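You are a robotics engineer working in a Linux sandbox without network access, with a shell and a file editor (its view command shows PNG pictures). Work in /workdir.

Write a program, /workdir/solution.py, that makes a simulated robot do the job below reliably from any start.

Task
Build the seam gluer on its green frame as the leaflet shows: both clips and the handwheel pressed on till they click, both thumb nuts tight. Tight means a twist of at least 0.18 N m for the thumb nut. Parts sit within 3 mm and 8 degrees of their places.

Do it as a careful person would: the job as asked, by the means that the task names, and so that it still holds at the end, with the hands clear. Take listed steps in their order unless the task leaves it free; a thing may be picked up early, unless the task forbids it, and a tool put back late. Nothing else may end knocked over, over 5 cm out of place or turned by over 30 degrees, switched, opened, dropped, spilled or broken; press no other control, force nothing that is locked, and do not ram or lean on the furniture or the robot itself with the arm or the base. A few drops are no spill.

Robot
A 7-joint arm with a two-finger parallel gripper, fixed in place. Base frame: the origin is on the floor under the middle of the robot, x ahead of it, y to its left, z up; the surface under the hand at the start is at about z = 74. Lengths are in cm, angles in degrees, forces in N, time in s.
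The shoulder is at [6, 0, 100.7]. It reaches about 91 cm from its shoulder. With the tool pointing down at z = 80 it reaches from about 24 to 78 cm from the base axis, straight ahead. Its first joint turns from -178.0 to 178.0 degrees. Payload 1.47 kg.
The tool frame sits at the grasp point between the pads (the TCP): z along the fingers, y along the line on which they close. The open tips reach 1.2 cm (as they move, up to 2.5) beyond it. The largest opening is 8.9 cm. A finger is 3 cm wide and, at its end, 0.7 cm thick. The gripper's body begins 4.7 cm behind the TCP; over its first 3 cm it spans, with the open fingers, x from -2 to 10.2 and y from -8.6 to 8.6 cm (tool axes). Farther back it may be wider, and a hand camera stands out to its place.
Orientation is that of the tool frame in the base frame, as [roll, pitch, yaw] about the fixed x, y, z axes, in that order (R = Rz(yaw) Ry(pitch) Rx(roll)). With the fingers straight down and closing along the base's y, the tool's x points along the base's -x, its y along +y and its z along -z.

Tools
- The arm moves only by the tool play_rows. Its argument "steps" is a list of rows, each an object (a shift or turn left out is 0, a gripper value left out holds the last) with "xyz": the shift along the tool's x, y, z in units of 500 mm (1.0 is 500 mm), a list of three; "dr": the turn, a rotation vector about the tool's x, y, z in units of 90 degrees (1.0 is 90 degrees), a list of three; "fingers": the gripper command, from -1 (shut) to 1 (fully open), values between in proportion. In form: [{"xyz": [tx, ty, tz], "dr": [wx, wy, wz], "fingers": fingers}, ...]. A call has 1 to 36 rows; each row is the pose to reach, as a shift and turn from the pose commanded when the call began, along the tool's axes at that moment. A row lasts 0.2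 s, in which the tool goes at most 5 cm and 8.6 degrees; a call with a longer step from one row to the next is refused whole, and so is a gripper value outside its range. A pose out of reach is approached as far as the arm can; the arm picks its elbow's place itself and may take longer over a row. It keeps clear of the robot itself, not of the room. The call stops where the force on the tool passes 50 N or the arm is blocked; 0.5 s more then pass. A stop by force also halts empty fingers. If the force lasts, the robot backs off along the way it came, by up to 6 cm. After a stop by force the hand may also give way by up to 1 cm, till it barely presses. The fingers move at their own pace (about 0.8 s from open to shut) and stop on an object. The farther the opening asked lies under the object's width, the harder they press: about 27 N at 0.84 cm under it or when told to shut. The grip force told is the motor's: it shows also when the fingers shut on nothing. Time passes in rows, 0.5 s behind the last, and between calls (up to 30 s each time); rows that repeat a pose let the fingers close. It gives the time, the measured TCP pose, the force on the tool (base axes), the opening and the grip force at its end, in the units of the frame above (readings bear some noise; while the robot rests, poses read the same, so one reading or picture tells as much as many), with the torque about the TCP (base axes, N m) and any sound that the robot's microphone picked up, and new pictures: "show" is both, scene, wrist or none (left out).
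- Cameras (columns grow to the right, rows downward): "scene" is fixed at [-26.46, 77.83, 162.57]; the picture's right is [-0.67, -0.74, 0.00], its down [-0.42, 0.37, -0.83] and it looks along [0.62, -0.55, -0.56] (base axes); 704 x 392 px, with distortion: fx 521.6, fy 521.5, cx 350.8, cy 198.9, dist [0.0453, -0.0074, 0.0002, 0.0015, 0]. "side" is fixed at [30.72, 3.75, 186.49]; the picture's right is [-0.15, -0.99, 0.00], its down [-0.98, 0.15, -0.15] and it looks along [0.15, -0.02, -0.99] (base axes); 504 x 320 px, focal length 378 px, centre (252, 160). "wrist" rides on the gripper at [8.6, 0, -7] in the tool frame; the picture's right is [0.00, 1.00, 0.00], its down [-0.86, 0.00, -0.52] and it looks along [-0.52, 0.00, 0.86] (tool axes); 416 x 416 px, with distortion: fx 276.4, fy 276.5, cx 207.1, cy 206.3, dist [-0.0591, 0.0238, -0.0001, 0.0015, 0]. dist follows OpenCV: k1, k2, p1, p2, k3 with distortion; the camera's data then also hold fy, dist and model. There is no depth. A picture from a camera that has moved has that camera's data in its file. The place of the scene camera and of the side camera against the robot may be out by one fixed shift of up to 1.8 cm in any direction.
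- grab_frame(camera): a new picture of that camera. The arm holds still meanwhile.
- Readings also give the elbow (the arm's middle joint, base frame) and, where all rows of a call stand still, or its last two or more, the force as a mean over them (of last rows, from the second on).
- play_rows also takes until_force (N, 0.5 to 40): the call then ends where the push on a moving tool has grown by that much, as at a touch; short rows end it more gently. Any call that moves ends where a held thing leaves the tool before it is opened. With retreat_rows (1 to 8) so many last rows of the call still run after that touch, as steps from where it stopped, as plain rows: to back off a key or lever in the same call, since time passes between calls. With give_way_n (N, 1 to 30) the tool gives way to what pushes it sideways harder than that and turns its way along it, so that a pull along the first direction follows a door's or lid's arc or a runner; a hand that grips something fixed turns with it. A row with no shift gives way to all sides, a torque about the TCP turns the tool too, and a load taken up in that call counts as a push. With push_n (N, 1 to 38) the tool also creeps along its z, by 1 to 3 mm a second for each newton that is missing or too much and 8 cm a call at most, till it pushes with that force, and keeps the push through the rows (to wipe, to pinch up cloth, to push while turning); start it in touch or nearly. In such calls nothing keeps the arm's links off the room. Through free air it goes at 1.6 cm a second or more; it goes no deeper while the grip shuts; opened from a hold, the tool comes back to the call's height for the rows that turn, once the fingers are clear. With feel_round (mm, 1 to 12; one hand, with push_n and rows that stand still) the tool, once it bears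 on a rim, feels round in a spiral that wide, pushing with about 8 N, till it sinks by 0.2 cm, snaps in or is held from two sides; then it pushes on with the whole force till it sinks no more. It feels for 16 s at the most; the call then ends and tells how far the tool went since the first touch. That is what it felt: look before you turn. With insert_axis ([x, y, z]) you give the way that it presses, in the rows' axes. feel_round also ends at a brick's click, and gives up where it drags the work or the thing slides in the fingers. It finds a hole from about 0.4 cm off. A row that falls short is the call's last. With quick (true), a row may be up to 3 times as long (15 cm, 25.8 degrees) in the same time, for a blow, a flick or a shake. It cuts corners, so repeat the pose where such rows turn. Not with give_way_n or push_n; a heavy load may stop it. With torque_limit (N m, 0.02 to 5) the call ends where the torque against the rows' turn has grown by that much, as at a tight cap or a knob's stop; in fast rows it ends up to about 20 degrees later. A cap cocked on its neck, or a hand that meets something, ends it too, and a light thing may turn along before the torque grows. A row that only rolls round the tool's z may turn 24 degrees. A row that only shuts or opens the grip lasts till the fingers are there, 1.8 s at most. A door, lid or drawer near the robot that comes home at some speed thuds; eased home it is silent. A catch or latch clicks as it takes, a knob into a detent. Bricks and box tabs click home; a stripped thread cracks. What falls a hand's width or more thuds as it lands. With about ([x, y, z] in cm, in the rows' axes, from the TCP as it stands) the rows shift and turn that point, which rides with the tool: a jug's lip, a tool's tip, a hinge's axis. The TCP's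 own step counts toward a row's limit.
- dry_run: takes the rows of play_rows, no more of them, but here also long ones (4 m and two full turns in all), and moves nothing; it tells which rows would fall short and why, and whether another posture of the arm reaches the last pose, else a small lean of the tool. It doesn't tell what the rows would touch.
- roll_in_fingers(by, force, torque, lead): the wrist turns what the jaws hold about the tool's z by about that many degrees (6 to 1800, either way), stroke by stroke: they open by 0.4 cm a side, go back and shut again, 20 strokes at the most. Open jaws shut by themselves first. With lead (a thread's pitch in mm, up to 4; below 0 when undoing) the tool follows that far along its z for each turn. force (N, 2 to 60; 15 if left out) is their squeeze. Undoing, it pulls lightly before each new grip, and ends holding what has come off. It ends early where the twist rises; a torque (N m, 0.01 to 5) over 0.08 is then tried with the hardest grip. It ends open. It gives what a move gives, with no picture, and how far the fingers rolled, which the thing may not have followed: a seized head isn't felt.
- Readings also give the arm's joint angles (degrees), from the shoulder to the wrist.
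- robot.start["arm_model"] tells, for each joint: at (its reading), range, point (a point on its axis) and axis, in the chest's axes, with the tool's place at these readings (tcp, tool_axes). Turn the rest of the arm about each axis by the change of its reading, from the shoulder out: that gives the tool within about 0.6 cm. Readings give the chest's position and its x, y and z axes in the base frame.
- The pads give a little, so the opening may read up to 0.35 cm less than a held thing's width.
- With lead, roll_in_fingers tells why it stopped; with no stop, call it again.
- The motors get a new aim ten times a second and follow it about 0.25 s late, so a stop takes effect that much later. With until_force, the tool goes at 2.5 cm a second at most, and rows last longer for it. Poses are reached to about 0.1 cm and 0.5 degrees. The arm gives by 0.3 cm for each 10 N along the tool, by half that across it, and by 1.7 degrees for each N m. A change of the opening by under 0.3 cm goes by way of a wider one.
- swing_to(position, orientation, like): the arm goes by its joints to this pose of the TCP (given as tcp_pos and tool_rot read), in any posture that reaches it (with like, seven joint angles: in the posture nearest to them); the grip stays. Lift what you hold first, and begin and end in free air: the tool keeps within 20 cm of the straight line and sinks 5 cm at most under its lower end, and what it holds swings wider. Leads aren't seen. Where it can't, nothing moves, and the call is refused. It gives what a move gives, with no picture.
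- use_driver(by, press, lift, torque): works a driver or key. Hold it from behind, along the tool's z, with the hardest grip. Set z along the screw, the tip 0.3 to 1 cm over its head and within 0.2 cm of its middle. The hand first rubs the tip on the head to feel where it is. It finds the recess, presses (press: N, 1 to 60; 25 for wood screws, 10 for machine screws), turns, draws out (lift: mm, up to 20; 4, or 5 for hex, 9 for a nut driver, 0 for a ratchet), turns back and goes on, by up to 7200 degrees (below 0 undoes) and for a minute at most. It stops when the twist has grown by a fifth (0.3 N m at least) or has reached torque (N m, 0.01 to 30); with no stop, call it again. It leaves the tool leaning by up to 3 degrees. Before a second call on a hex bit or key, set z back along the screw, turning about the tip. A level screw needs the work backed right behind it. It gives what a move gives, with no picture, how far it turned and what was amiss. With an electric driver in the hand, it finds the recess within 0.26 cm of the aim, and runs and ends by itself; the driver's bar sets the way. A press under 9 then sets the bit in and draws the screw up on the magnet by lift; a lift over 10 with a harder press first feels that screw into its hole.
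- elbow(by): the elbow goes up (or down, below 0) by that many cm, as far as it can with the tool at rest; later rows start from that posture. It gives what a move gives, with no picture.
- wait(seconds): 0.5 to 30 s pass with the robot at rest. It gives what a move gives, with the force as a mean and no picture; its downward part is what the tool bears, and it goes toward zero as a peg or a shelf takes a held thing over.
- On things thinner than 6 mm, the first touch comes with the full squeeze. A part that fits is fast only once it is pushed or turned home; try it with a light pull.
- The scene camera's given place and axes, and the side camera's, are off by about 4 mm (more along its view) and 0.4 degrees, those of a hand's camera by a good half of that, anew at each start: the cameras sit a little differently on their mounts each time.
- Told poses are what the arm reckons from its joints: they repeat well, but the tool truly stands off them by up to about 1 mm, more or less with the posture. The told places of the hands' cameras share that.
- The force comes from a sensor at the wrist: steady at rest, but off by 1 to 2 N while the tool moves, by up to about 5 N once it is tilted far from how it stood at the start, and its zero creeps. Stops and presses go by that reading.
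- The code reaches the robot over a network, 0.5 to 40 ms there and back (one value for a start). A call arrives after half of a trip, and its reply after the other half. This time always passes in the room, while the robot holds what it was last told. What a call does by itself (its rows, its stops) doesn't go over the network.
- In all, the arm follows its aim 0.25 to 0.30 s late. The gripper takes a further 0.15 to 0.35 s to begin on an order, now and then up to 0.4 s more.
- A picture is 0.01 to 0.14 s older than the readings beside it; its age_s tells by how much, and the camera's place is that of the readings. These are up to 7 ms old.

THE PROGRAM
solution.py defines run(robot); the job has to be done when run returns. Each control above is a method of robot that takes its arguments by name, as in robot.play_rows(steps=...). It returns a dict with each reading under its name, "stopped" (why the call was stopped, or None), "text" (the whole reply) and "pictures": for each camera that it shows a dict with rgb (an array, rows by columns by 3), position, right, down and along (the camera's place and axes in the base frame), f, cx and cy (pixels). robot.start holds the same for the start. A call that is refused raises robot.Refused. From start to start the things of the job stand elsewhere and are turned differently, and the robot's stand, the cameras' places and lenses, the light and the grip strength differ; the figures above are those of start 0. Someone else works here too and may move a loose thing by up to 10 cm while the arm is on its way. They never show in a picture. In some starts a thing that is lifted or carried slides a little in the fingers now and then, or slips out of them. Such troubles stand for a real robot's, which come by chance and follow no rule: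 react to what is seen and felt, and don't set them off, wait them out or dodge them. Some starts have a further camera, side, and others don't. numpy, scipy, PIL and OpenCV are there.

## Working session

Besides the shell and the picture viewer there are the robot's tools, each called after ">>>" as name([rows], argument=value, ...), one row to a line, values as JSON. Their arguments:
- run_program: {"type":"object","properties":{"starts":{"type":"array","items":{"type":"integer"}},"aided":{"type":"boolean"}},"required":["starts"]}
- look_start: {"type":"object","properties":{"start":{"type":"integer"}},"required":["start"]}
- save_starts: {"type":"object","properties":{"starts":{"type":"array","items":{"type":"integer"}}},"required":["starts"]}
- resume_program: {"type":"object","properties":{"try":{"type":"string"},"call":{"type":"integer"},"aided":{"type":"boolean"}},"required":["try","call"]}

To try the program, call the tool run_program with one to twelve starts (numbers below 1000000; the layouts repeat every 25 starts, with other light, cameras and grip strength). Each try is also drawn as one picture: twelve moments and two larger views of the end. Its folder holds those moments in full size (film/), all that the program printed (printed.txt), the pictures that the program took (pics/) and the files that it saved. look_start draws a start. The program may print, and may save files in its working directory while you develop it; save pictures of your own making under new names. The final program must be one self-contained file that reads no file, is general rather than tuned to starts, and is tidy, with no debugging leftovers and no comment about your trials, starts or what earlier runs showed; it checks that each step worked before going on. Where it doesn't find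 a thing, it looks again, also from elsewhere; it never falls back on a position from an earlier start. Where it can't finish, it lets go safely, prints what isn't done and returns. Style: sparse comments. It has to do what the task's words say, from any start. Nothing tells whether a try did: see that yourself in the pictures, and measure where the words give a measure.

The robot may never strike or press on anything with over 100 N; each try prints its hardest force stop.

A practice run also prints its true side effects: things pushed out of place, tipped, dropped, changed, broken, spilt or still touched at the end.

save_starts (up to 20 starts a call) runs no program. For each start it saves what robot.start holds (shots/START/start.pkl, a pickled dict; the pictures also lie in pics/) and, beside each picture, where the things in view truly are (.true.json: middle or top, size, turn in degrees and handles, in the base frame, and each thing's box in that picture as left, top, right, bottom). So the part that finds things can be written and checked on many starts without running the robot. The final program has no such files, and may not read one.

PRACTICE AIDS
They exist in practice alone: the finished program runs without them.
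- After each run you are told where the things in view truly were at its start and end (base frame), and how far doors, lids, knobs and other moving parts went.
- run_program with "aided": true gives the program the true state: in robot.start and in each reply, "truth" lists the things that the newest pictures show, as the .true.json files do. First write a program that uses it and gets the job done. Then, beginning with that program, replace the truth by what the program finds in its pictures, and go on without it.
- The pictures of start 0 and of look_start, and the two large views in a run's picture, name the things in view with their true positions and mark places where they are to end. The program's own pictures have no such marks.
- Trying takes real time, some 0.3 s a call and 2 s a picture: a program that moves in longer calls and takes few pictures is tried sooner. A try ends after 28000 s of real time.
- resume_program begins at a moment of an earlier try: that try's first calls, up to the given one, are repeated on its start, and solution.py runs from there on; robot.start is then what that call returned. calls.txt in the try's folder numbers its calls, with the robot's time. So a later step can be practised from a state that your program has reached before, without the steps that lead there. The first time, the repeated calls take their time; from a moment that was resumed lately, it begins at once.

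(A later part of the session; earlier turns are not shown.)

```bash
cd /workdir; cat src/g_arm.py src/h_plan.py
```

```text
# ---------------------------------------------------------------- the arm

SHOULDER = np.array([6.0, 0.0, 100.7])
UPPER_ARM, FOREARM, FULL_OPENING, STIFFNESS = 29.77, 35.12, 8.88, 20.0
DOWN = pose(R=np.diag([1.0, -1.0, -1.0]))


class Mishap(Exception):
    """Something went wrong that another attempt may mend; the greater the weight, the less likely."""

    def __init__(self, text, weight=1):
        super().__init__(text)
        self.weight = weight


def tool(p, yaw, lean=0.0):
    """The tool pointing down with its camera toward yaw, its tip leaning toward the camera's side."""
    return pose(p) @ turn(EZ, yaw) @ turn(EY, -lean) @ DOWN


def around(radius, azimuth, z):
    return np.r_[SHOULDER[:2] + radius * turn(EZ, azimuth)[:2, 0], z]


def split(T):
    """Place, tilt and heading, the heading counted so that the wrist doesn't wind up."""
    axis, azimuth = np.array([T[1, 2], -T[0, 2], 0]), heading(T[:3, 3] - SHOULDER)
    tilt = unit(axis) * np.arctan2(np.linalg.norm(axis), -T[2, 2])
    return np.r_[T[:3, 3], tilt, azimuth + wrap(heading(cv2.Rodrigues(-tilt)[0] @ T[:3, 0]) - azimuth)]


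def join(c):
    return pose(c[:3], cv2.Rodrigues(c[3:6])[0]) @ turn(EZ, c[6]) @ DOWN


def line(A, B, step):
    """The poses after A on the way to B."""
    a, b = split(A), split(B)
    n = int(max(gap(A, B) / step, (abs(a[6] - b[6]) + np.degrees(np.linalg.norm(a[3:6] - b[3:6]))) / 7.5)) + 1
    return [join(a + (b - a) * (k + 1) / n) for k in range(n)]


def wrist(T):
    z = T[:3, 2]
    back = SHOULDER - T[:3, 3]
    return T[:3, 3] - 24.7 * z + 7.6 * unit(back - (back @ z) * z)


def strain(T):
    """How awkward the pose is for the arm: 0 at ease, infinite beyond its reach or its wrist's range."""
    out = wrist(T) - SHOULDER
    length, twist = np.linalg.norm(out), abs(split(T)[6] - heading(T[:3, 3] - SHOULDER))
    if not 14 < length < 64.6 or twist > 155:
        return np.inf
    bend = np.degrees(np.arccos((FOREARM ** 2 + length ** 2 - UPPER_ARM ** 2) / (2 * FOREARM * length)))
    forearm = turn(EZ, heading(out)) @ turn(EY, bend + 12.7 - np.degrees(np.arcsin(out[2] / length)))
    along, aside, up = T[:3, 2] @ forearm[:3, :3]
    flex = np.degrees(np.arccos(np.clip(along, -1, 1)))
    if flex < 8 or up > 0.3 * abs(aside):
        return np.inf
    return max(length - 62.5, 0) + max(25 - flex, 0) / 10 + max(twist - 95, 0) / 40


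def camera_pose(picture):
    U, _, V = np.linalg.svd(np.array([picture["right"], picture["down"], picture["along"]], float).T)
    return pose(picture["position"], U @ V)


class Arm:
    """aim is the pose last commanded, pose the one measured."""

    def __init__(self, robot):
        self.robot, self.reply, self.heard = robot, robot.start, collections.Counter()
        self.aim = self.pose
        self.mount = inv(self.pose) @ camera_pose(robot.start["pictures"]["wrist"])
        self.correction = np.eye(4)

    @property
    def pose(self):
        return reading_pose(self.reply)

    @property
    def width(self):
        return self.reply["gripper_width"]

    @property
    def force(self):
        return np.array(self.reply["contact_force"], float)

    def call(self, name, **arguments):
        """Gives whether the call ran to its end."""
        try:
            self.reply = getattr(self.robot, name)(**arguments)
        except self.robot.Refused as refusal:
            raise Mishap(f"the robot refused a move ({refusal})") from None
        self.aim = self.pose
        self.heard.update(re.findall(r"\w+", " ".join(re.findall(r"heard: (.*)", self.reply["text"]))))
        return not self.reply["stopped"] and "out of reach" not in self.reply["text"]

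    def follow(self, poses, opening=None, **options):
        fingers = {} if opening is None else {"fingers": float(np.clip(2 * opening / FULL_OPENING - 1, -1, 1))}
        for i in range(0, len(poses), 36):
            way = [self.aim] + poses[i:i + 36]
            steps = [inv(way[0]) @ T for T in way[1:]]
            rows = [{"xyz": (S[:3, 3] / 50).tolist(), "dr": (rotvec(S) * 2 / np.pi).tolist(), **fingers} for S in steps]
            ran = self.call("play_rows", steps=rows, **options)
            aim = way[-1] if ran else min(line(way[0], way[-1], 0.05), key=lambda T: gap(T, self.pose))
            if ran and "until_force" in options:
                self.aim = aim
            elif "push_n" not in options and gap(aim, self.pose) < 0.3 and angle(aim, self.pose) < 1.5:
                miss = np.r_[self.pose[:3, 3] - aim[:3, 3], rotvec(self.pose @ inv(aim))]
                self.aim = nudge(aim, 0.2 * miss * ran)
            if not ran:
                return False
        return True

    def move(self, *goals, opening=None, step=4.0):
        """Through free air, by way of each goal."""
        poses = [self.aim]
        for goal in goals:
            poses += line(poses[-1], goal, step)
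        if not self.follow(poses[1:], opening):
            raise Mishap(f"a move fell short ({self.reply['stopped'] or 'out of reach'})")

    def rise(self, by, step=1.5):
        self.move(raised(self.aim, by), step=step)

    def probe(self, goal, force, step):
        """Toward the goal till something resists. Gives whether the way was free."""
        return self.follow(line(self.aim, goal, step), until_force=force)

    def feel(self, way):
        """Feels round for an opening, pushing along way."""
        free = self.force
        self.follow([self.aim] * 5, push_n=10, feel_round=4, insert_axis=(way @ self.aim[:3, :3]).tolist())
        self.ease(way, free)

    def ease(self, way, free):
        """Takes back the push along way, till the force reads as it did in free air."""
        back = min((self.force - free) @ way + 1, 0) / STIFFNESS
        if back < -0.08:
            self.follow([pose(back * way * k / 4) @ self.aim for k in (1, 2, 3, 4)])
            self.aim = self.pose

    def fingers(self, opening):
        self.follow([self.aim] * 2, opening)

    def look(self):
        picture = self.robot.grab_frame(camera="wrist")["pictures"]["wrist"]
        camera = camera_pose(picture)
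        return View(picture, camera @ self.correction, camera @ inv(self.mount), finger_screen(round(self.width, 1)))


# ---------------------------------------------------------------- choosing a grip

RESTS = [np.eye(4), turn(EX, 90), turn(EX, -90), turn(EY, 90), turn(EY, -90), turn(EX, 180)]
LEANS = (0, 6, -6, 13, -13, 22, -22, 30, -30, 38, -38, 45, -45, 52, 60, 68)
HOVER, SPARE_DROP, HOME = 7.0, 0.8, np.array([50.0, 0.0])
Plan = collections.namedtuple("Plan", "cost at grip width opening place goal drop")


class Grip:
    """T is the tool's pose in the part's axes."""

    def __init__(self, T, width, cost=0.0):
        self.T, self.width, self.cost = T, width, cost


def lie(kind, T):
    """The number of the rest in which the part most nearly lies."""
    ups = np.array([(T @ S)[2, :3] for S in kind.twins])
    if kind.round is not None:
        ups = ups * np.eye(3)[kind.round]
        ups[:, 3 - kind.round] = np.sqrt(abs(1 - ups[:, kind.round] ** 2))
    return int(np.argmax([(ups @ R[2, :3]).max() - 1e-4 * k for k, R in enumerate(RESTS)]))


def resting(kind, T):
    """The same pose named so that it lies most nearly in one of RESTS, and that rest's number."""
    rest = lie(kind, T)
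    twins = [kind.nearest_twin(T, turn(EZ, yaw) @ RESTS[rest]) for yaw in range(0, 360, 30)]
    return max(twins, key=lambda U: U[2, :3] @ RESTS[rest][2, :3]), rest


def steady_rests(kind):
    """The numbers of the different ways in which it can lie, without those in which it topples easily."""
    sizes = [abs(R[:3, :3] @ kind.size) for R in RESTS]
    return {k for k, size in enumerate(sizes) if lie(kind, RESTS[k]) == k and size[2] < 2.2 * size[:2].min()}


def toppled(kind, T):
    """The pose in which a part ends that is let go touching the table, or None if it could fall either way."""
    faces = np.diag(T[2, :3])
    if kind.round is not None:
        faces = np.array([faces[kind.round], T[2, :3] - faces[kind.round]])
    weights, P = np.linalg.norm(faces / kind.size, axis=1), apply(T, kind.shape.wire)
    if np.sort(weights)[-2] < 0.5 * weights.max():
        axis, foot = np.cross(T[:3, :3] @ unit(faces[weights.argmax()]), EZ), P[P[:, 2].argmin()]
        return pose(foot) @ turn(unit(axis), np.degrees(np.arcsin(np.linalg.norm(axis)))) @ pose(-foot) @ T


def lean_cost(lean):
    return abs(lean) / 18 + max(abs(lean) - 24, 0) / 7 + max(abs(lean) - 45, 0) ** 2 / 150


@functools.lru_cache(None)
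def grips(kind, rest):
    """The ways to hold a part that lies so."""
    found, centre = [], kind.middle * [1, kind.round != 1, 1]
    offsets = (0, -0.6, 0.6, -1.2, 1.2) + (-1.5, 1.5) * (kind is WHEEL or rest > 0)
    spun = kind.round is not None and abs(RESTS[rest][2, kind.round]) > 0.9
    for yaw in range(0, 360, 30 if spun else 90):
        axes = turn(EZ, -yaw) @ RESTS[rest] @ pose(-centre)
        P = apply(axes, kind.shape.cloud)
        floor, local = P[:, 2].min(), P[abs(P[:, 0]) < 3.2]
        low, high = local[:, 1].min(), local[:, 1].max()
        width, tip = high - low, fingertip(min(high - low, FULL_OPENING))
        faces = local[local[:, 1] < low + 0.06], local[local[:, 1] > high - 0.06]
        top = min(face[:, 2].max() for face in faces)
        bites = np.unique(np.minimum([0.5, 0.7, 0.95, 1.25, 1.6, 2.1], top - floor - 0.14)) if width < 7.5 else ()
        for lean, offset, bite in itertools.product(LEANS if rest else LEANS[:-3], offsets, bites):
            side = 1.55 * np.sin(np.radians(lean))
            T = tool((offset + side, (low + high) / 2, top - bite + abs(side)), 0, lean) @ shift(z=-tip)
            if all(holds(apply(inv(T), face), face[:, 0], tip) for face in faces):
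                if room_between(apply(inv(T), P[::3]), hand_boxes(width)[6:]) > 0.3:
                    cost = lean_cost(lean) + 1.3 * abs(offset) + 1.5 * max(1.3 - bite, 0) + 0.3 * max(bite - 1.6, 0)
                    rolls_when_pressed = kind is CLIP and width > 4
                    found.append(Grip(inv(axes) @ T, width, cost + 4 * rolls_when_pressed))
    return found


@functools.lru_cache(None)
def ways_down(kind, grip):
    """The ways to set a held part on the table: a cost, its pose over the origin, and the lie in which it ends."""
    ways, hand = [], corners(hand_boxes(grip.width + 0.45))
    for lean in LEANS:
        T = tool((0, 0, 0), 0, lean) @ inv(grip.T)
        T = shift(*-apply(T, kind.middle)[:2]) @ kind.lying(T, 0)
        drop = 0.1 - apply(T @ grip.T, hand)[..., 2].min()
        end = toppled(kind, T) if drop < SPARE_DROP else None
        if end is not None:
            ways.append((lean_cost(lean) + angle(end, T) / 3 + 2 * max(drop, 0), T, lie(kind, end)))
    return [way for way in ways if way[2] == 0] or ways


@functools.lru_cache(None)
def righting(kind, rest, steps=2):
    """The cost of getting a part upright from this lie in so many steps, and the best grips to begin with."""
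    if rest == 0 or steps == 0:
        return np.inf if rest else 0.0, []
    ways = [(8 + grip.cost + cost + righting(kind, end, steps - 1)[0], grip)
            for grip in grips(kind, rest) for cost, _, end in ways_down(kind, grip) if end != rest]
    least = min((cost for cost, _ in ways), default=np.inf)
    return least, [grip for cost, grip in ways if cost < least + 0.5]


def holds(face, across, tip):
    """Whether a pad covers this face well, on both sides of the part's middle."""
    inside = np.minimum(1.5 - abs(face[:, 0]), tip - face[:, 2])
    return inside.max() > 0.27 and across[inside > 0].min() < 0.3 and across[inside > 0].max() > -0.3


def room_between(P, boxes):
    """The least distance from points to boxes, up to 2."""
    room = 2.0
    for low, high in boxes:
        Q = P[(P[:, 2] > low[2] - room) & (P[:, 2] < high[2] + room)]
        outside = np.maximum(np.maximum(low - Q, Q - high), 0)
        room = np.sqrt(np.einsum("ij,ij->i", outside, outside).min(initial=room ** 2))
    return room


class Room:
    """What the hand has to keep clear of."""

    def __init__(self, scene, *but):
        self.scene = scene
        self.clouds = [apply(t.T, t.kind.shape.cloud) for t in scene.things if t not in but]
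        self.bounds = np.array([(P.min(0) - 2, P.max(0) + 2) for P in self.clouds])
        self.cloud = np.vstack(self.clouds)
        self.tall = cKDTree(self.cloud[self.cloud[:, 2] > scene.table + 3][::4])

    def clearance(self, T, opening):
        boxes = hand_boxes(opening)
        points = apply(T, corners(boxes))
        forearm = wrist(T) + np.outer((0, 5, 10, 15, 20), unit(SHOULDER - wrist(T)))
        outer = np.vstack([*points, *(points[:4] + points[4:]) / 2, forearm[0] + 6 * np.array([EX, EY, -EY])])
        if outer[:, 2].min() < self.scene.table + 0.03 or self.scene.bordered(outer).any():
            return 0.0
        if self.tall.query(forearm, distance_upper_bound=6)[0].min() < 6:
            return 0.0
        low, high = points.min(0), points.max(0)
        close = np.all((low[:, None] < self.bounds[:, 1]) & (high[:, None] > self.bounds[:, 0]), 2)
        room = 2.0
        for P, which in zip(self.clouds, close.T):
            if which.any():
                room = min(room, room_between(apply(inv(T), P[P[:, 2] > low[which, 2].min() - 2]), boxes[which]))
        return room

    def tightness(self, poses, opening, least=0.08):
        """The cost of passing through these poses."""
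        narrowest = np.inf
        for T in poses:
            narrowest = min(narrowest, self.clearance(T, opening))
            if narrowest < least or strain(T) == np.inf:
                return np.inf
        return 3 * max(0.5 - narrowest, 0)

    def aloft(self, T, hanging=4.0):
        """An upright pose above T, from which the hand can turn and travel freely."""
        c = split(T)
        c[2:6] = max(c[2], self.scene.table + 15.5 + hanging), 0, 0, 0
        ring = np.c_[circle(0, 0, 13.5), np.full(16, -2.0)]
        for _ in range(40):
            if np.linalg.norm(wrist(join(c)) - SHOULDER) > 63 or self.scene.bordered(c[:3] + ring).any():
                c[:2] += unit(HOME - c[:2])
        return join(c)

    def way_up(self, T, height):
        top = raised(T, height)
        return [raised(T, z) for z in np.linspace(0, height, int(height / 2.5) + 2)] + line(top, self.aloft(top), 5.0)[:-1]


class Place:
    """Where a part is to go. It comes down by lead, and may be let go up to drop above."""

    def __init__(self, kind, T, lead, drop):
        self.kind, self.T, self.lead, self.drop = kind, T, lead, drop
        self.way, self.beyond, self.start, self.lookout = -EZ, 0.0, shift(z=lead), shift(z=lead)

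    def rate(self, room, at, width):
        """The cost of putting the part here with the tool at that pose, and the height to let go at."""
        if at[2, 2] > -0.35 or strain(at) == np.inf:
            return np.inf, 0.0
        drops = np.arange(0, self.drop + 0.01, 0.1)
        k = bisect.bisect(drops, 0, key=lambda d: min(room.clearance(raised(at, d), width + w) for w in (0.45, 0)) > 0.08)
        if k == len(drops):
            return np.inf, 0.0
        T = raised(at, drops[k])
        poses = [pose(self.beyond * self.way) @ T, raised(T, 2.5)]
        poses += room.way_up(shift(*self.start[:2, 3]) @ T, self.lookout[2, 3] - drops[k])
        return strain(at) + 2.5 * drops[k] + room.tightness(poses, width + 0.45), drops[k]

    def best(self, room, grip):
        """The cost, the drop and the part's pose of the best way to put it here."""
        best = np.inf, 0.0, None
        for cost, goal in sorted(self.goals(grip), key=lambda way: way[0] + strain(way[1] @ grip.T)):
            if cost + strain(goal @ grip.T) < best[0]:
                more, drop = self.rate(room, goal @ grip.T, grip.width)
                best = min(best, (cost + more, drop, goal), key=lambda rating: rating[0])
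        return best


class Seat(Place):
    """A part's place on the frame. The handwheel goes on from the side."""

    def __init__(self, kind, T, lead, drop):
        super().__init__(kind, T, lead, drop)
        if kind is WHEEL:
            self.way, self.beyond = T[:3, 1], 0.6
            self.start, self.lookout = pose(-2.8 * self.way), pose(10 * EZ - 5.4 * self.way)

    def least(self, grip):
        return 0.0

    def goals(self, grip):
        twins = [turn(EZ, a) for a in range(0, 360, 30)] if self.kind is NUT else self.kind.twins
        return [(0.0, self.T @ S) for S in twins]


class Spare(Place):
    """A free patch of the table, where a part can be put down or turned over, to be taken afresh."""

    def __init__(self, room, thing):
        kind, scene = thing.kind, room.scene
        spots = np.array([around(r, a, scene.table) for r in range(36, 64, 2) for a in range(-40, 41, 3)])
        free, ring = cKDTree(room.cloud[:, :2]).query(spots[:, :2])[0], np.c_[circle(0, 0, 13), np.ones(16)]
        free *= [not scene.bordered(spot + ring).any() for spot in spots] & ~scene.taken(kind, spots - 5 * EX)
        worth = np.minimum(free, 10 + np.linalg.norm(kind.size) / 3) - 0.02 * np.linalg.norm(spots - thing.middle, axis=1)
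        super().__init__(kind, pose(spots[worth.argmax()]), 5.0, SPARE_DROP)

    def ways(self, grip):
        ways = [(cost + min(righting(self.kind, end)[0], 70), T, end) for cost, T, end in ways_down(self.kind, grip)]
        return sorted(ways, key=lambda way: way[0])

    def least(self, grip):
        return min((way[0] for way in self.ways(grip)), default=np.inf)

    def goals(self, grip):
        kind = self.kind
        for cost, T, end in self.ways(grip)[:3]:
            onward = [resting(kind, toppled(kind, T))[0] @ later.T for later in righting(kind, end)[1]]
            for Z in (self.T @ turn(EZ, yaw) for yaw in range(0, 360, 30)):
                rolls_to_edge = kind.round is not None and abs((Z @ T)[1, kind.round]) > 0.5
                yield cost + 2 * rolls_to_edge + min((strain(Z @ at) for at in onward), default=0), Z @ T


def choose_plan(room, thing, place, limit):
    """The cheapest way to take the thing and put it at the place, or None."""
    T, rest = resting(thing.kind, thing.T)
    rolls, options = (0, -10, 10, -20, 20) if thing.kind.round == 1 and rest == 0 else (0,), []
    for roll, grip in itertools.product(rolls, grips(thing.kind, rest)):
        at = T @ turn(EY, roll) @ grip.T
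        shun = sum(4 for S in room.scene.shunned if gap(S, at) < 0.9 and angle(S, at) < 25)
        options.append((grip.cost + abs(roll) / 15 + shun, place.least(grip), at, grip))
    best, rating, patience = None, functools.lru_cache(None)(functools.partial(place.best, room)), 150
    for cost, least, at, grip in sorted(options, key=lambda option: option[0] + option[1]):
        if cost + least >= limit or patience == 0:
            break
        cost += strain(at)
        if cost + least >= limit or room.clearance(at, grip.width) < 0.08:
            continue
        patience -= best is not None
        more, drop, goal = rating(grip)
        for spare, fee in ((1.5, 0), (0.7, 0.8)):
            opening = min(grip.width + spare, FULL_OPENING)
            if cost + more + fee < limit:
                total = cost + more + fee + room.tightness(room.way_up(at, HOVER), opening)
                if total < limit:
                    limit, best = total, Plan(total, at, grip.T, grip.width, opening, place, goal, drop)
    return best


def drags(room, thing):
    """The shifts along the table that would bring a part nearer or into the open, each with a cost."""
    scene, P = room.scene, apply(thing.T, thing.kind.shape.cloud[::3])
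    others = cKDTree(room.cloud[room.cloud[:, 2] > scene.table + 0.15, :2])
    ring, lengthwise = np.c_[circle(0, 0, 10), np.full(16, 3.0)], heading(thing.T[:3, thing.kind.size.argmax()])
    for toward, length in itertools.product([*range(0, 360, 20), lengthwise, lengthwise + 180], (5, 9, 13)):
        way = turn(EZ, toward)[:3, 0]
        blocked = any(scene.inside(P + s * way + 0.2 * EZ, thing).mean() > 0.02 for s in range(1, length + 2))
        end = thing.middle + length * way
        if not blocked and not scene.taken(thing.kind, end[None] - 7 * EX, thing)[0]:
            free = min(np.mean(np.sort(others.query((P + length * way)[:, :2])[0])[:len(P) // 2]), 6)
            far = max(np.linalg.norm((end - SHOULDER)[:2]) - 66, 0) + max(abs(end[1]) - 45, 0)
            yield far - 0.6 * free + 7 * scene.bordered(end + ring).mean() + 0.05 * length, length * way


def pinches(thing, aim):
    """Poses of the open fingers round a spot of a part, however it is turned, each with a cost and the opening."""
    cloud = apply(thing.T, thing.kind.shape.cloud[::2]) - aim
    for yaw in range(0, 360, 15):
        P = apply(turn(EZ, -yaw), cloud)
        P = P[abs(P[:, 0]) < 2.2]
        top, low, high = P[:, 2].max(), P[:, 1].min(), P[:, 1].max()
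        bites = np.unique(np.minimum([0.7, 1.2, 2.2], np.ptp(P[:, 2]) - 0.15)) if high - low < 6.5 else ()
        for lean, offset, bite in itertools.product((0, 15, -15, 30, -30, 40, 48, 56), (0, 0.6, 1.2), bites):
            side = 1.55 * np.sin(np.radians(lean))
            if bite > 0.4 + (1.55 * np.cos(np.radians(lean)) + offset - abs(side)) * np.tan(np.radians(abs(lean))):
                T = tool((side - np.sign(lean) * offset, (low + high) / 2, top - bite + abs(side)), 0, lean)
                cost = abs(lean) / 25 + offset + (high - low) / 3 + max(1.5 - bite, 0)
                yield cost, pose(aim) @ turn(EZ, yaw) @ T @ shift(z=-fingertip(2)), high - low + 0.8


def touches(thing):
    """Poses of the shut fingertips on top of a part, best on its far side lest it tip, each with a cost and the opening."""
    P, azimuth = apply(thing.T, thing.kind.shape.cloud), heading(thing.middle - SHOULDER)
    top = P[P[:, 2] > P[:, 2].max() - 0.1]
    aims = thing.middle + apply(turn(EZ, azimuth), [(0.4, 0, 0), (-0.4, 0, 0), (-0.6, 0.9, 0), (-0.6, -0.9, 0)])
    spots, tips = top[cKDTree(top).query(aims)[1]], list(itertools.product((-1.4, 1.4), (-0.6, 0.6), [fingertip(0)]))
    for k, lean, side, roll in itertools.product(range(4), (0, 15, 25, 33, 40, 45, 50), range(-50, 51, 10), range(0, 360, 30)):
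        R = turn(EZ, azimuth + side) @ turn(EY, -lean) @ turn(EZ, roll) @ DOWN
        edge = apply(R, tips)
        T = pose(spots[k] - edge[edge[:, 2] < edge[:, 2].min() + 0.05].mean(0)) @ R
        yield 8 + 1.5 * min(k, 2) + lean / 25 + abs(side) / 90 + abs(roll % 180 - 90) / 90, T, 0.0


def choose_rescue(room, thing):
    """For a part that has no proper grip: the tool's pose, the opening, and the shift to drag it by or None to lift it."""
    def clear(holds):
        holds = sorted(((cost + strain(T), T, opening) for cost, T, opening in holds), key=lambda hold: hold[0])
        holds = (hold for hold in holds if hold[0] < np.inf and room.tightness(room.way_up(hold[1], HOVER), hold[2]) < np.inf)
        return list(itertools.islice(holds, 30))

    holds, length = clear(pinches(thing, thing.middle)), thing.kind.size.max()
    if holds:
        return *min(holds, key=lambda hold: hold[0] + room.tightness([hold[1]], hold[2]))[1:], None
    ends = [thing.middle + s * (length / 2 - 1) * thing.T[:3, thing.kind.size.argmax()] for s in (1, -1)]
    holds = sum((clear(pinches(thing, end)) for end in ends if length > 4), clear(touches(thing)))
    best, limit = None, np.inf
    for (cost, by), (more, T, opening) in sorted(itertools.product(drags(room, thing), holds), key=lambda w: w[0][0] + w[1][0]):
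        if cost + more < limit:
            total = cost + more + room.tightness(line(T, pose(by) @ T, 1.5) + room.way_up(pose(by) @ T, HOVER), opening)
            if total < limit:
                limit, best = total, (T, opening, by)
    return best
```

```bash
cd /workdir; cat src/i_work.py
```

```text
# ---------------------------------------------------------------- the job

# The leaflet's steps: the part, its seats in the frame's axes, the height where it first meets anything,
# and how far above its seat it may be let go where the fingers have no room.
STEPS = (
    (PAN, [(0, 0, 1.0)], 7.4, 0.3),
    (LOW, [(0, -7.42, 4.0), (0, 7.42, 4.0)], 12.6, 1.0),
    (STEEL, [(0, 0, 5.8)], 13.0, 0.2),
    (ROD, [(2.78, 0, 6.6)], 13.0, 1.9),
    (TALL, [(0, -7.42, 5.83), (0, 7.42, 5.83)], 12.6, 0.3),
    (RUBBER, [(0, 0, 9.6)], 13.0, 0.2),
    (BLOCK, [(0, -7.42, 9.67), (0, 7.42, 9.67)], 12.6, 0.3),
    (CLIP, [(0, -7.42, 11.83), (0, 7.42, 11.83)], 12.6, 0.0),
    (WHEEL, [(0, -9.9, 5.8)], 5.8, 0.0),
    (PLATE, [(6.2, 0, 7.0)], 8.2, 0.7),
    (FEED, [(-5.52, 0, 7.4)], 10.6, 2.7),
    (GUIDE, [(-5.52, -4.4, 8.0), (-5.52, 4.4, 8.0)], 10.6, 0.2),
    (NUT, [(-6.92, -4.4, 10.05), (-6.92, 4.4, 10.05)], 10.6, 0.0),
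)
THREAD, PITCH, TWIST = 0.85, 0.1, 0.25
LATCHING, PATIENCE = (CLIP, WHEEL), 18


class Job:
    def __init__(self, robot):
        self.arm, self.scene = Arm(robot), Scene(74.0)
        self.held = self.grip = self.width = None
        self.clues, self.lies, self.regrips = [], {}, 0
        self.undone = [(kind, seat, *rest) for kind, seats, *rest in STEPS for seat in seats]

    # Moving and looking

    def room(self, *but):
        return Room(self.scene, self.held, *but)

    def travel(self, goal, opening=None):
        start, room, hanging = self.arm.aim, self.room(), 4.0
        if self.held:
            hanging = max(hanging, apply(inv(self.grip), self.held.kind.shape.wire)[:, 2].max())
        elif room.tightness(line(start, goal, 3.0), max(self.arm.width, opening or 0), 1.5) < np.inf:
            return self.arm.move(goal, opening=opening)
        if opening is None or opening < self.arm.width:
            return self.arm.move(room.aloft(start, hanging), room.aloft(goal, hanging), goal, opening=opening)
        self.arm.move(room.aloft(start, hanging))
        self.arm.move(room.aloft(goal, hanging), goal, opening=opening)

    def views_from(self, poses):
        views = []
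        for T in poses:
            if not self.scene.frame:
                self.arm.move(T, opening=FULL_OPENING)
            elif self.room().tightness([T], FULL_OPENING, 1.0) < np.inf:
                self.travel(T, FULL_OPENING)
            else:
                continue
            views.append(self.arm.look())
        return views

    def flats(self, views):
        return [Flat(v, v.on_level([[v.c[0], 0.8 * v.c[1]]], self.scene.table)[0], min(42, 1.25 * (v.camera[2, 3] - self.scene.table)))
                for v in views]

    def sweep(self, turned=0):
        z = self.scene.table
        near = [tool(around(45, a + turned, z + 28), a + turned) for a in (-50, -27, -2, 22, 46)]
        far = [tool(around(60, a + turned, z + 24.5), a + turned, 31) for a in (52, 36, 18, -2, -24)]
        return self.views_from(near + far)

    def survey(self):
        scene = self.scene
        self.arm.call("swing_to", position=[50, 0, 108], orientation=[180, 0, 0], like=[0, 0, 0, 97, 0, 88, 0])
        views = []
        for turned in (0, 10, -10):
            views += self.sweep(turned)
            found = scene.search(FRAME, self.flats(views), scene.usual_rests(FRAME), tries=3)
            if found and found[0].score > 0.25:
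                break
        else:
            raise Mishap("the frame isn't in sight")
        T = pose(found[0].T[:3, 3]) @ turn(EZ, heading(found[0].T[:3, 0]))
        scene.things = [Thing(FRAME, T)]
        scene.frame = scene.things[0]
        scene.find_borders(self.flats(views))
        views += self.views_from([T @ turn(EZ, yaw) @ tool((out, 0, z), 0, lean) for yaw, lean, out, z in (
            (-90, 0, 9, 20), (-45, 20, 0, 19), (0, 0, 9, 20), (0, 25, -2, 20), (45, -10, 8, 22), (90, 0, 9, 20))])
        showing = [v for v in views if v.shows(apply(T, [FRAME.middle]), margin=30).all()]
        fingers = finger_shape(self.arm.width)
        scene.frame.T, self.arm.correction = calibrate(FRAME.shape, T, showing, fingers, *find_fingers(fingers, views))
        scene.table = scene.frame.T[2, 3]
        for view in views:
            view.camera = view.camera @ self.arm.correction
        flats = self.flats(views)
        scene.take_stock(flats, 0.55)
        scene.take_stock(flats, 0.35)
        scene.add_holders(views)
        scene.first_views, scene.first_spots = views, [t.middle for t in scene.things if t.loose]

    def views_of(self, spot, turns):
        """Pictures of a spot from above, with the camera toward each of these sides."""
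        radius, azimuth = np.linalg.norm((spot - SHOULDER)[:2]), heading(spot - SHOULDER)
        height = max(spot[2] + 12, self.scene.table + 19.5)
        if radius > 68:
            return self.views_from([tool(around(62, azimuth + a / 8, height + 2), azimuth + a / 3, 28) for a in turns])
        poses = [tool((*spot[:2], height), azimuth + a) @ shift(2.5) for a in turns]
        return self.views_from([self.room().aloft(T) for T in poses])

    def look_for(self, kind):
        """Looks where there are clues, then everywhere, till a loose part of this kind is found."""
        scene, expected = self.scene, self.lies.get(kind, 0)
        looks = [functools.partial(self.views_of, spot, (-70, 0, 70)) for spot in self.clues]
        looks += [self.sweep, lambda: self.views_of(scene.frame.middle, (-140, -70, 0, 70, 140)), lambda: self.sweep(10)]
        self.clues, seen, checked = [], [], []
        for look in looks:
            views = look()
            scene.recheck(views)
            for guess in scene.find_stray(kind, self.flats(views), expected)[:2]:
                if guess.score > 0.3 and all(np.linalg.norm(guess.middle - spot) > 2.5 for spot in checked):
                    checked.append(guess.middle)
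                    close = self.views_of(guess.middle, (-100, -35, 35, 100))
                    seen = apart(seen + scene.find_stray(kind, self.flats(close), expected))
                    if seen and seen[0].score > 0.55:
                        return scene.things.append(seen[0])
        if not seen or seen[0].score < 0.3:
            raise Mishap(f"no {kind.name} is in sight", 6)
        scene.things.append(seen[0])

    def lose(self, thing, fallen=False, clues=None):
        """Notes that a part has to be looked for."""
        self.scene.things.remove(thing)
        self.lies[thing.kind] = None if fallen else lie(thing.kind, thing.T)
        self.clues = clues or [thing.middle]

    # Taking

    def plan(self, thing, place):
        room = self.room(thing)
        direct = lie(thing.kind, thing.T) == 0 and choose_plan(room, thing, place, 9.0 if self.regrips < 2 else 25.0)
        return direct or choose_plan(room, thing, Spare(room, thing), 99.0) or choose_plan(room, thing, place, 25.0)

    def approach(self, thing, place):
        """Goes above the thing and makes sure where it lies. Gives the plan for taking it, or None."""
        arm, plan = self.arm, self.plan(thing, place)
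        for _ in range(4):
            if plan:
                self.travel(raised(plan.at, HOVER), max(plan.opening, 5.5))
            views = [arm.look()] if plan else self.views_of(thing.middle, (-60, 0, 60))
            seen = self.scene.confirm(thing, views)
            if not seen:
                self.lose(thing)
                raise Mishap(f"the {thing.kind.name} isn't where it was")
            thing.T = seen.T
            self.scene.refine_near(thing, views)
            plan = self.plan(thing, place)
            if not plan or (gap(arm.pose, raised(plan.at, HOVER)) < 1.6 and angle(arm.pose, plan.at) < 17):
                return plan
        self.travel(raised(plan.at, HOVER), plan.opening)
        return plan

    def rescue(self, thing):
        """Gets a part that can't be taken to a better spot: pinched anyhow, or drawn with the fingertips on top of it."""
        arm, way = self.arm, choose_rescue(self.room(thing), thing)
        self.scene.shunned = []
        if not way:
            self.lose(thing, fallen=True)
            raise Mishap(f"there is no way to take the {thing.kind.name}", 4)
        at, opening, by = way
        self.travel(raised(at, HOVER), opening)
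        above = arm.probe(raised(at, 1.0), 6, 0.5)
        if above and opening:
            arm.probe(at, 5, 0.2)
            arm.fingers(0)
            if by is None and arm.width > 0.5:
                self.held, self.grip, self.width = thing, inv(thing.T) @ arm.pose, arm.width
                arm.rise(HOVER)
                return self.set_down()
            if arm.width > 0.5:
                arm.rise(0.15)
                arm.probe(pose(by) @ arm.aim, 14, 0.5)
            arm.fingers(opening)
        elif above and not arm.probe(raised(at, -0.6), 3, 0.1):
            end = pose(by) @ raised(arm.pose, -0.35)
            arm.rise(-0.35, step=0.1)
            arm.probe(end, 14, 0.5)
        thing.T = shift(*(arm.pose - at)[:2, 3]) @ thing.T
        self.lose(thing)
        arm.rise(HOVER)

    def take(self, thing, plan):
        arm = self.arm
        arm.move(raised(plan.at, HOVER), opening=plan.opening)
        if arm.probe(raised(plan.at, 1.0), 6, 0.5):
            arm.probe(plan.at, 5, 0.2)
        if gap(arm.pose, plan.at) < 0.3:
            arm.fingers(0)
            if -0.45 < arm.width - plan.width < 0.25:
                self.held, self.grip, self.width = thing, plan.grip @ inv(plan.at) @ arm.pose, arm.width
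                return arm.rise(HOVER)
            arm.fingers(plan.opening)
        self.scene.shunned.append(plan.at)
        arm.rise(HOVER)
        raise Mishap(f"the grip on the {thing.kind.name} failed")

    def check_hold(self):
        if abs(self.arm.width - self.width) > 0.4:
            raise Mishap(f"the {self.held.kind.name} slipped")

    def see_held(self, view):
        """Corrects the grip. The part is taken to have slid or turned between the pads only on clear signs."""
        shape, start = self.held.kind.shape, view.hand @ inv(self.grip)
        others, R = self.scene.near(start[:3, 3], 12, self.held), view.hand[:3, :3]
        level = np.c_[unit(np.cross(R[:, 1], EZ)), R[:, 1], EZ]
        firm = np.kron(np.eye(2), level) @ np.diag([0.2, 0.03, 0.005, *np.radians([0.1, 0.05, 0.3])])
        loose = np.kron(np.eye(2), R) @ np.diag([0.4, 0.04, 0.4, *np.radians([0.5, 6, 0.5])])
        T, share = polish(shape, fit(shape, start, [view], firm, others, (7, 5, 3, 2, 1.5))[0], [view], firm, others)
        guesses = [nudge(start, np.r_[R @ [dx, 0, dz], np.radians(tip) * R[:, 1]]) for dx, dz, tip in (
            (0, 0, 0), (0, 0.5, 0), (0.6, 0, 0), (-0.6, 0, 0), (0, 0, 14), (0, 0, -14), (0, 1, 0), (0, 0, 30), (0, 0, -30))]
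        slid = best_fit(fit(shape, guess, [view], loose, others, (9, 5, 3, 2, 1.5, 1.5)) for guess in guesses)[0]
        slid, slid_share = polish(shape, slid, [view], loose, others)
        self.debug = share, slid_share, slid, T
        if slid_share > max(1.2 * share, share + 0.12, 0.35):
            self.grip = inv(slid) @ view.hand
        elif share > 0.3:
            self.grip = inv(nudge(T, np.r_[(start - T)[:3, 3] * (0.5 if gap(start, T) < 0.2 else 0), 0, 0, 0])) @ view.hand

    # Putting

    def line_up(self, plan):
        """Brings the held part to where its way into the place begins. Gives the tool's last pose, and the drop."""
        arm, place, goal = self.arm, plan.place, plan.goal
        self.travel(place.lookout @ goal @ self.grip)
        for _ in range(3):
            self.check_hold()
            self.see_held(arm.look())
            goal = place.kind.nearest_twin(goal, arm.pose @ inv(self.grip))
            at = goal @ self.grip
            cost, drop = place.rate(self.room(), at, plan.width)
            if cost == np.inf and (gap(at, plan.goal @ plan.grip) > 0.6 or angle(at, plan.goal @ plan.grip) > 5):
                raise Mishap(f"the {place.kind.name} has slid too far")
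            if gap(arm.pose, place.lookout @ at) < 0.4 and angle(arm.pose, at) < 3:
                break
            arm.move(place.lookout @ at)
        arm.move(*([raised(place.start @ at, place.lookout[2, 3])] if place.kind is WHEEL else []), place.start @ at)
        return at, drop if cost < np.inf else plan.drop

    def insert(self, goal, way):
        """Feeds the held part along way, feeling for the opening if it meets a rim. Gives whether it got there."""
        arm = self.arm
        for at_rim in (False, True):
            if at_rim:
                arm.feel(way)
            if (goal - arm.pose)[:3, 3] @ way > 0:
                arm.probe(pose(0.1 * way) @ goal, 7, 0.25)
            self.check_hold()
            if (goal - arm.pose)[:3, 3] @ way < 0.3:
                return True
        return False

    def press(self, at, way):
        """Pushes the held part home, harder and harder. Gives whether it clicked."""
        arm = self.arm
        arm.heard["snap"] = 0
        if self.insert(pose(-0.55 * way) @ at, way):
            for beyond in (0.6, 1.2, 1.8):
                if not arm.heard["snap"]:
                    arm.probe(pose(beyond * way) @ at, 25, 0.12)
        return arm.heard["snap"] > 0

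    def put(self, plan):
        arm, place = self.arm, plan.place
        for _ in range(3):
            at, drop = self.line_up(plan)
            free = arm.force
            if isinstance(place, Seat) and place.kind in LATCHING:
                home = self.press(at, place.way)
            else:
                home = self.insert(raised(at, drop), place.way)
            arm.ease(place.way, free)
            if home:
                return self.let_go(at @ inv(self.grip), max(place.lead - drop, HOVER))
            self.check_hold()
            arm.move(place.start @ at, step=1.0)
        raise Mishap(f"the {place.kind.name} doesn't go in")

    def let_go(self, T, rise):
        self.arm.fingers(self.arm.width + 0.55)
        self.held.T, self.held = T, None
        self.arm.rise(rise)

    def set_down(self):
        """Puts the held part on a free patch of the table, however it hangs in the fingers."""
        arm, room, thing = self.arm, self.room(), self.held
        spare = Spare(room, thing)
        cost, drop, goal = spare.best(room, Grip(self.grip, self.width))
        unsure = cost == np.inf or abs(arm.width - self.width) > 0.4
        at = raised(tool(spare.T[:3, 3], 0), fingertip(arm.width)) if unsure else raised(goal, drop) @ self.grip
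        self.travel(raised(at, 10))
        free = arm.force
        arm.probe(raised(at, -0.3), 4, 0.25)
        arm.ease(-EZ, free)
        self.let_go(arm.pose @ inv(self.grip), HOVER)
        self.lose(thing, unsure)

    def recover(self):
        """Gets the hand into free air and empties it. Notes where a lost part may have fallen."""
        arm, thing = self.arm, self.held
        height = self.scene.table + 19.5 - arm.aim[2, 3]
        if height > 0.5:
            arm.follow(line(arm.aim, raised(arm.aim, min(height, HOVER + 5)), 1.2))
        if thing and arm.width > 0.3:
            self.set_down()
        elif thing:
            here, back = arm.pose[:3, 3], (thing.middle - arm.pose[:3, 3]) * [1, 1, 0]
            steps = np.linspace(0, 1, int(np.linalg.norm(back) / 16) + 2)
            self.lose(thing, True, [np.r_[(here + back * s)[:2], self.scene.table] for s in (steps[1:] + steps[:-1]) / 2])
            self.held = None

    # Finishing

    def inspect(self, thing):
        """Gives whether the part sits where it was put; if not, its pose is corrected."""
        views = [self.arm.look()]
        if self.scene.astray(thing, views) is not None:
            views += self.views_of(thing.middle, (-60, 60))
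            T = self.scene.astray(thing, views)
            hangs = T is not None and np.linalg.norm((T - thing.T)[:2, 3]) < 0.4
            if hangs and thing.kind in (LOW, TALL, BLOCK, PLATE, FEED, GUIDE):
                self.tamp(thing, 10)
                T = self.scene.astray(thing, self.views_of(thing.middle, (-60, 0, 60)))
            if T is not None:
                thing.T = T
                return False
        return True

    def tamp(self, thing, force):
        """Presses a part into its place with the shut fingers."""
        arm, room, yaw = self.arm, self.room(thing), heading(self.scene.frame.T[:3, 0])
        way, spot, turns = -EZ, np.r_[thing.middle[:2], apply(thing.T, thing.kind.shape.wire)[:, 2].max()], (0, 90, -90)
        if thing.kind is WHEEL:
            way, spot, turns = thing.T[:3, 1], thing.middle - 2.55 * thing.T[:3, 1] - 0.5 * EZ, (-90,)
        at = max((raised(tool(spot, yaw + a), fingertip(0)) for a in turns), key=lambda T: room.clearance(T, 0))
        start = pose(-1.2 * way) @ at
        self.travel(raised(start, HOVER), 0)
        if arm.probe(start, force, 0.3):
            arm.probe(pose(force / STIFFNESS * way) @ at, force, 0.15)
        arm.move(pose(-1.2 * way) @ arm.pose, raised(start, HOVER), step=1.0)

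    def mind_latches(self):
        """A latch pops as it comes loose. They are all pressed again till a snap has answered each pop."""
        heard = self.arm.heard
        heard["snap"] = 0
        for thing in 2 * [t for t in self.scene.things if t.kind in LATCHING and not t.loose]:
            if heard["pop"] > heard["snap"]:
                self.tamp(thing, 20)
        if heard["pop"] > heard["snap"]:
            print("A clip or the handwheel may be loose.")
        heard.clear()

    def tighten(self, nut):
        """Runs the nut down its stud. Gives whether the twist was reached after a fair number of turns."""
        arm, rolled, tight = self.arm, 0.0, False
        nut.T = raised(nut.T, -THREAD)
        spot = apply(nut.T, [0, 0, 0.65 + fingertip(2.6)])
        at = tool(spot, heading(spot - SHOULDER))
        self.travel(raised(at, HOVER), 3.6)
        arm.probe(at, 5, 0.3)
        for _ in range(9):
            arm.call("roll_in_fingers", by=720, lead=10 * PITCH, torque=TWIST)
            rolled += float(re.search(r"fingers rolled: (-?[\d.]+)", arm.reply["text"])[1])
            stop = arm.reply["stopped"] or ""
            tight = "torque" in stop and rolled > 0.4 * 360 * THREAD / PITCH
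            if tight or "hold nothing" in stop:
                break
            if "torque" in stop:
                arm.call("roll_in_fingers", by=-180)
            arm.move(pose(spot, arm.aim[:3, :3]), opening=3.6)
        arm.rise(HOVER)
        return tight

    def attempt(self, place):
        """Takes a part to its place, or to where it can be taken better. Gives whether it is seated."""
        kind, scene = place.kind, self.scene
        if not scene.loose(kind) or self.clues:
            self.look_for(kind)
        misses = {t: sum(gap(t.T, S) < 8 for S in scene.shunned) for t in scene.loose(kind)}
        thing = min(misses, key=lambda t: misses[t] + 0.01 * gap(t.T, place.T))
        plan = self.approach(thing, place)
        if not plan or misses[thing] > 2:
            self.rescue(thing)
            return False
        turned = lie(kind, thing.T) != 0
        self.take(thing, plan)
        self.put(plan)
        if plan.place is not place:
            self.regrips, scene.shunned = self.regrips + 1, []
            if turned:
                self.lose(thing)
            return False
        fast = kind is not NUT or self.tighten(thing)
        if kind not in LATCHING and not (self.inspect(thing) and fast):
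            raise Mishap(f"the {kind.name} doesn't sit right")
        thing.loose = False
        return True

    def mount(self, kind, seat, mouth, drop):
        place = Seat(kind, self.scene.frame.T @ shift(*seat), mouth + 1.0 - seat[2], drop)
        self.regrips, self.scene.shunned = 0, []
        patience = PATIENCE
        while patience > 0:
            try:
                if patience < PATIENCE:
                    self.recover()
                if self.attempt(place):
                    return
                patience -= 1
            except Mishap as mishap:
                print(f"{mishap}; trying again")
                patience -= mishap.weight
        raise Mishap(f"the {kind.name} couldn't be seated")

    def build(self):
        self.survey()
        while self.undone:
            self.mount(*self.undone[0])
            self.mind_latches()
            self.undone.pop(0)


def run(robot):
    job = Job(robot)
    try:
        job.build()
    except Mishap as mishap:
        print(f"Stopped: {mishap}. Not done:", ", ".join(kind.name for kind, *_ in job.undone))
    try:
        job.recover()
        job.arm.move(job.room().aloft(job.arm.aim, 12))
    except Mishap as mishap:
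        print(f"The hand couldn't be drawn back: {mishap}")
```

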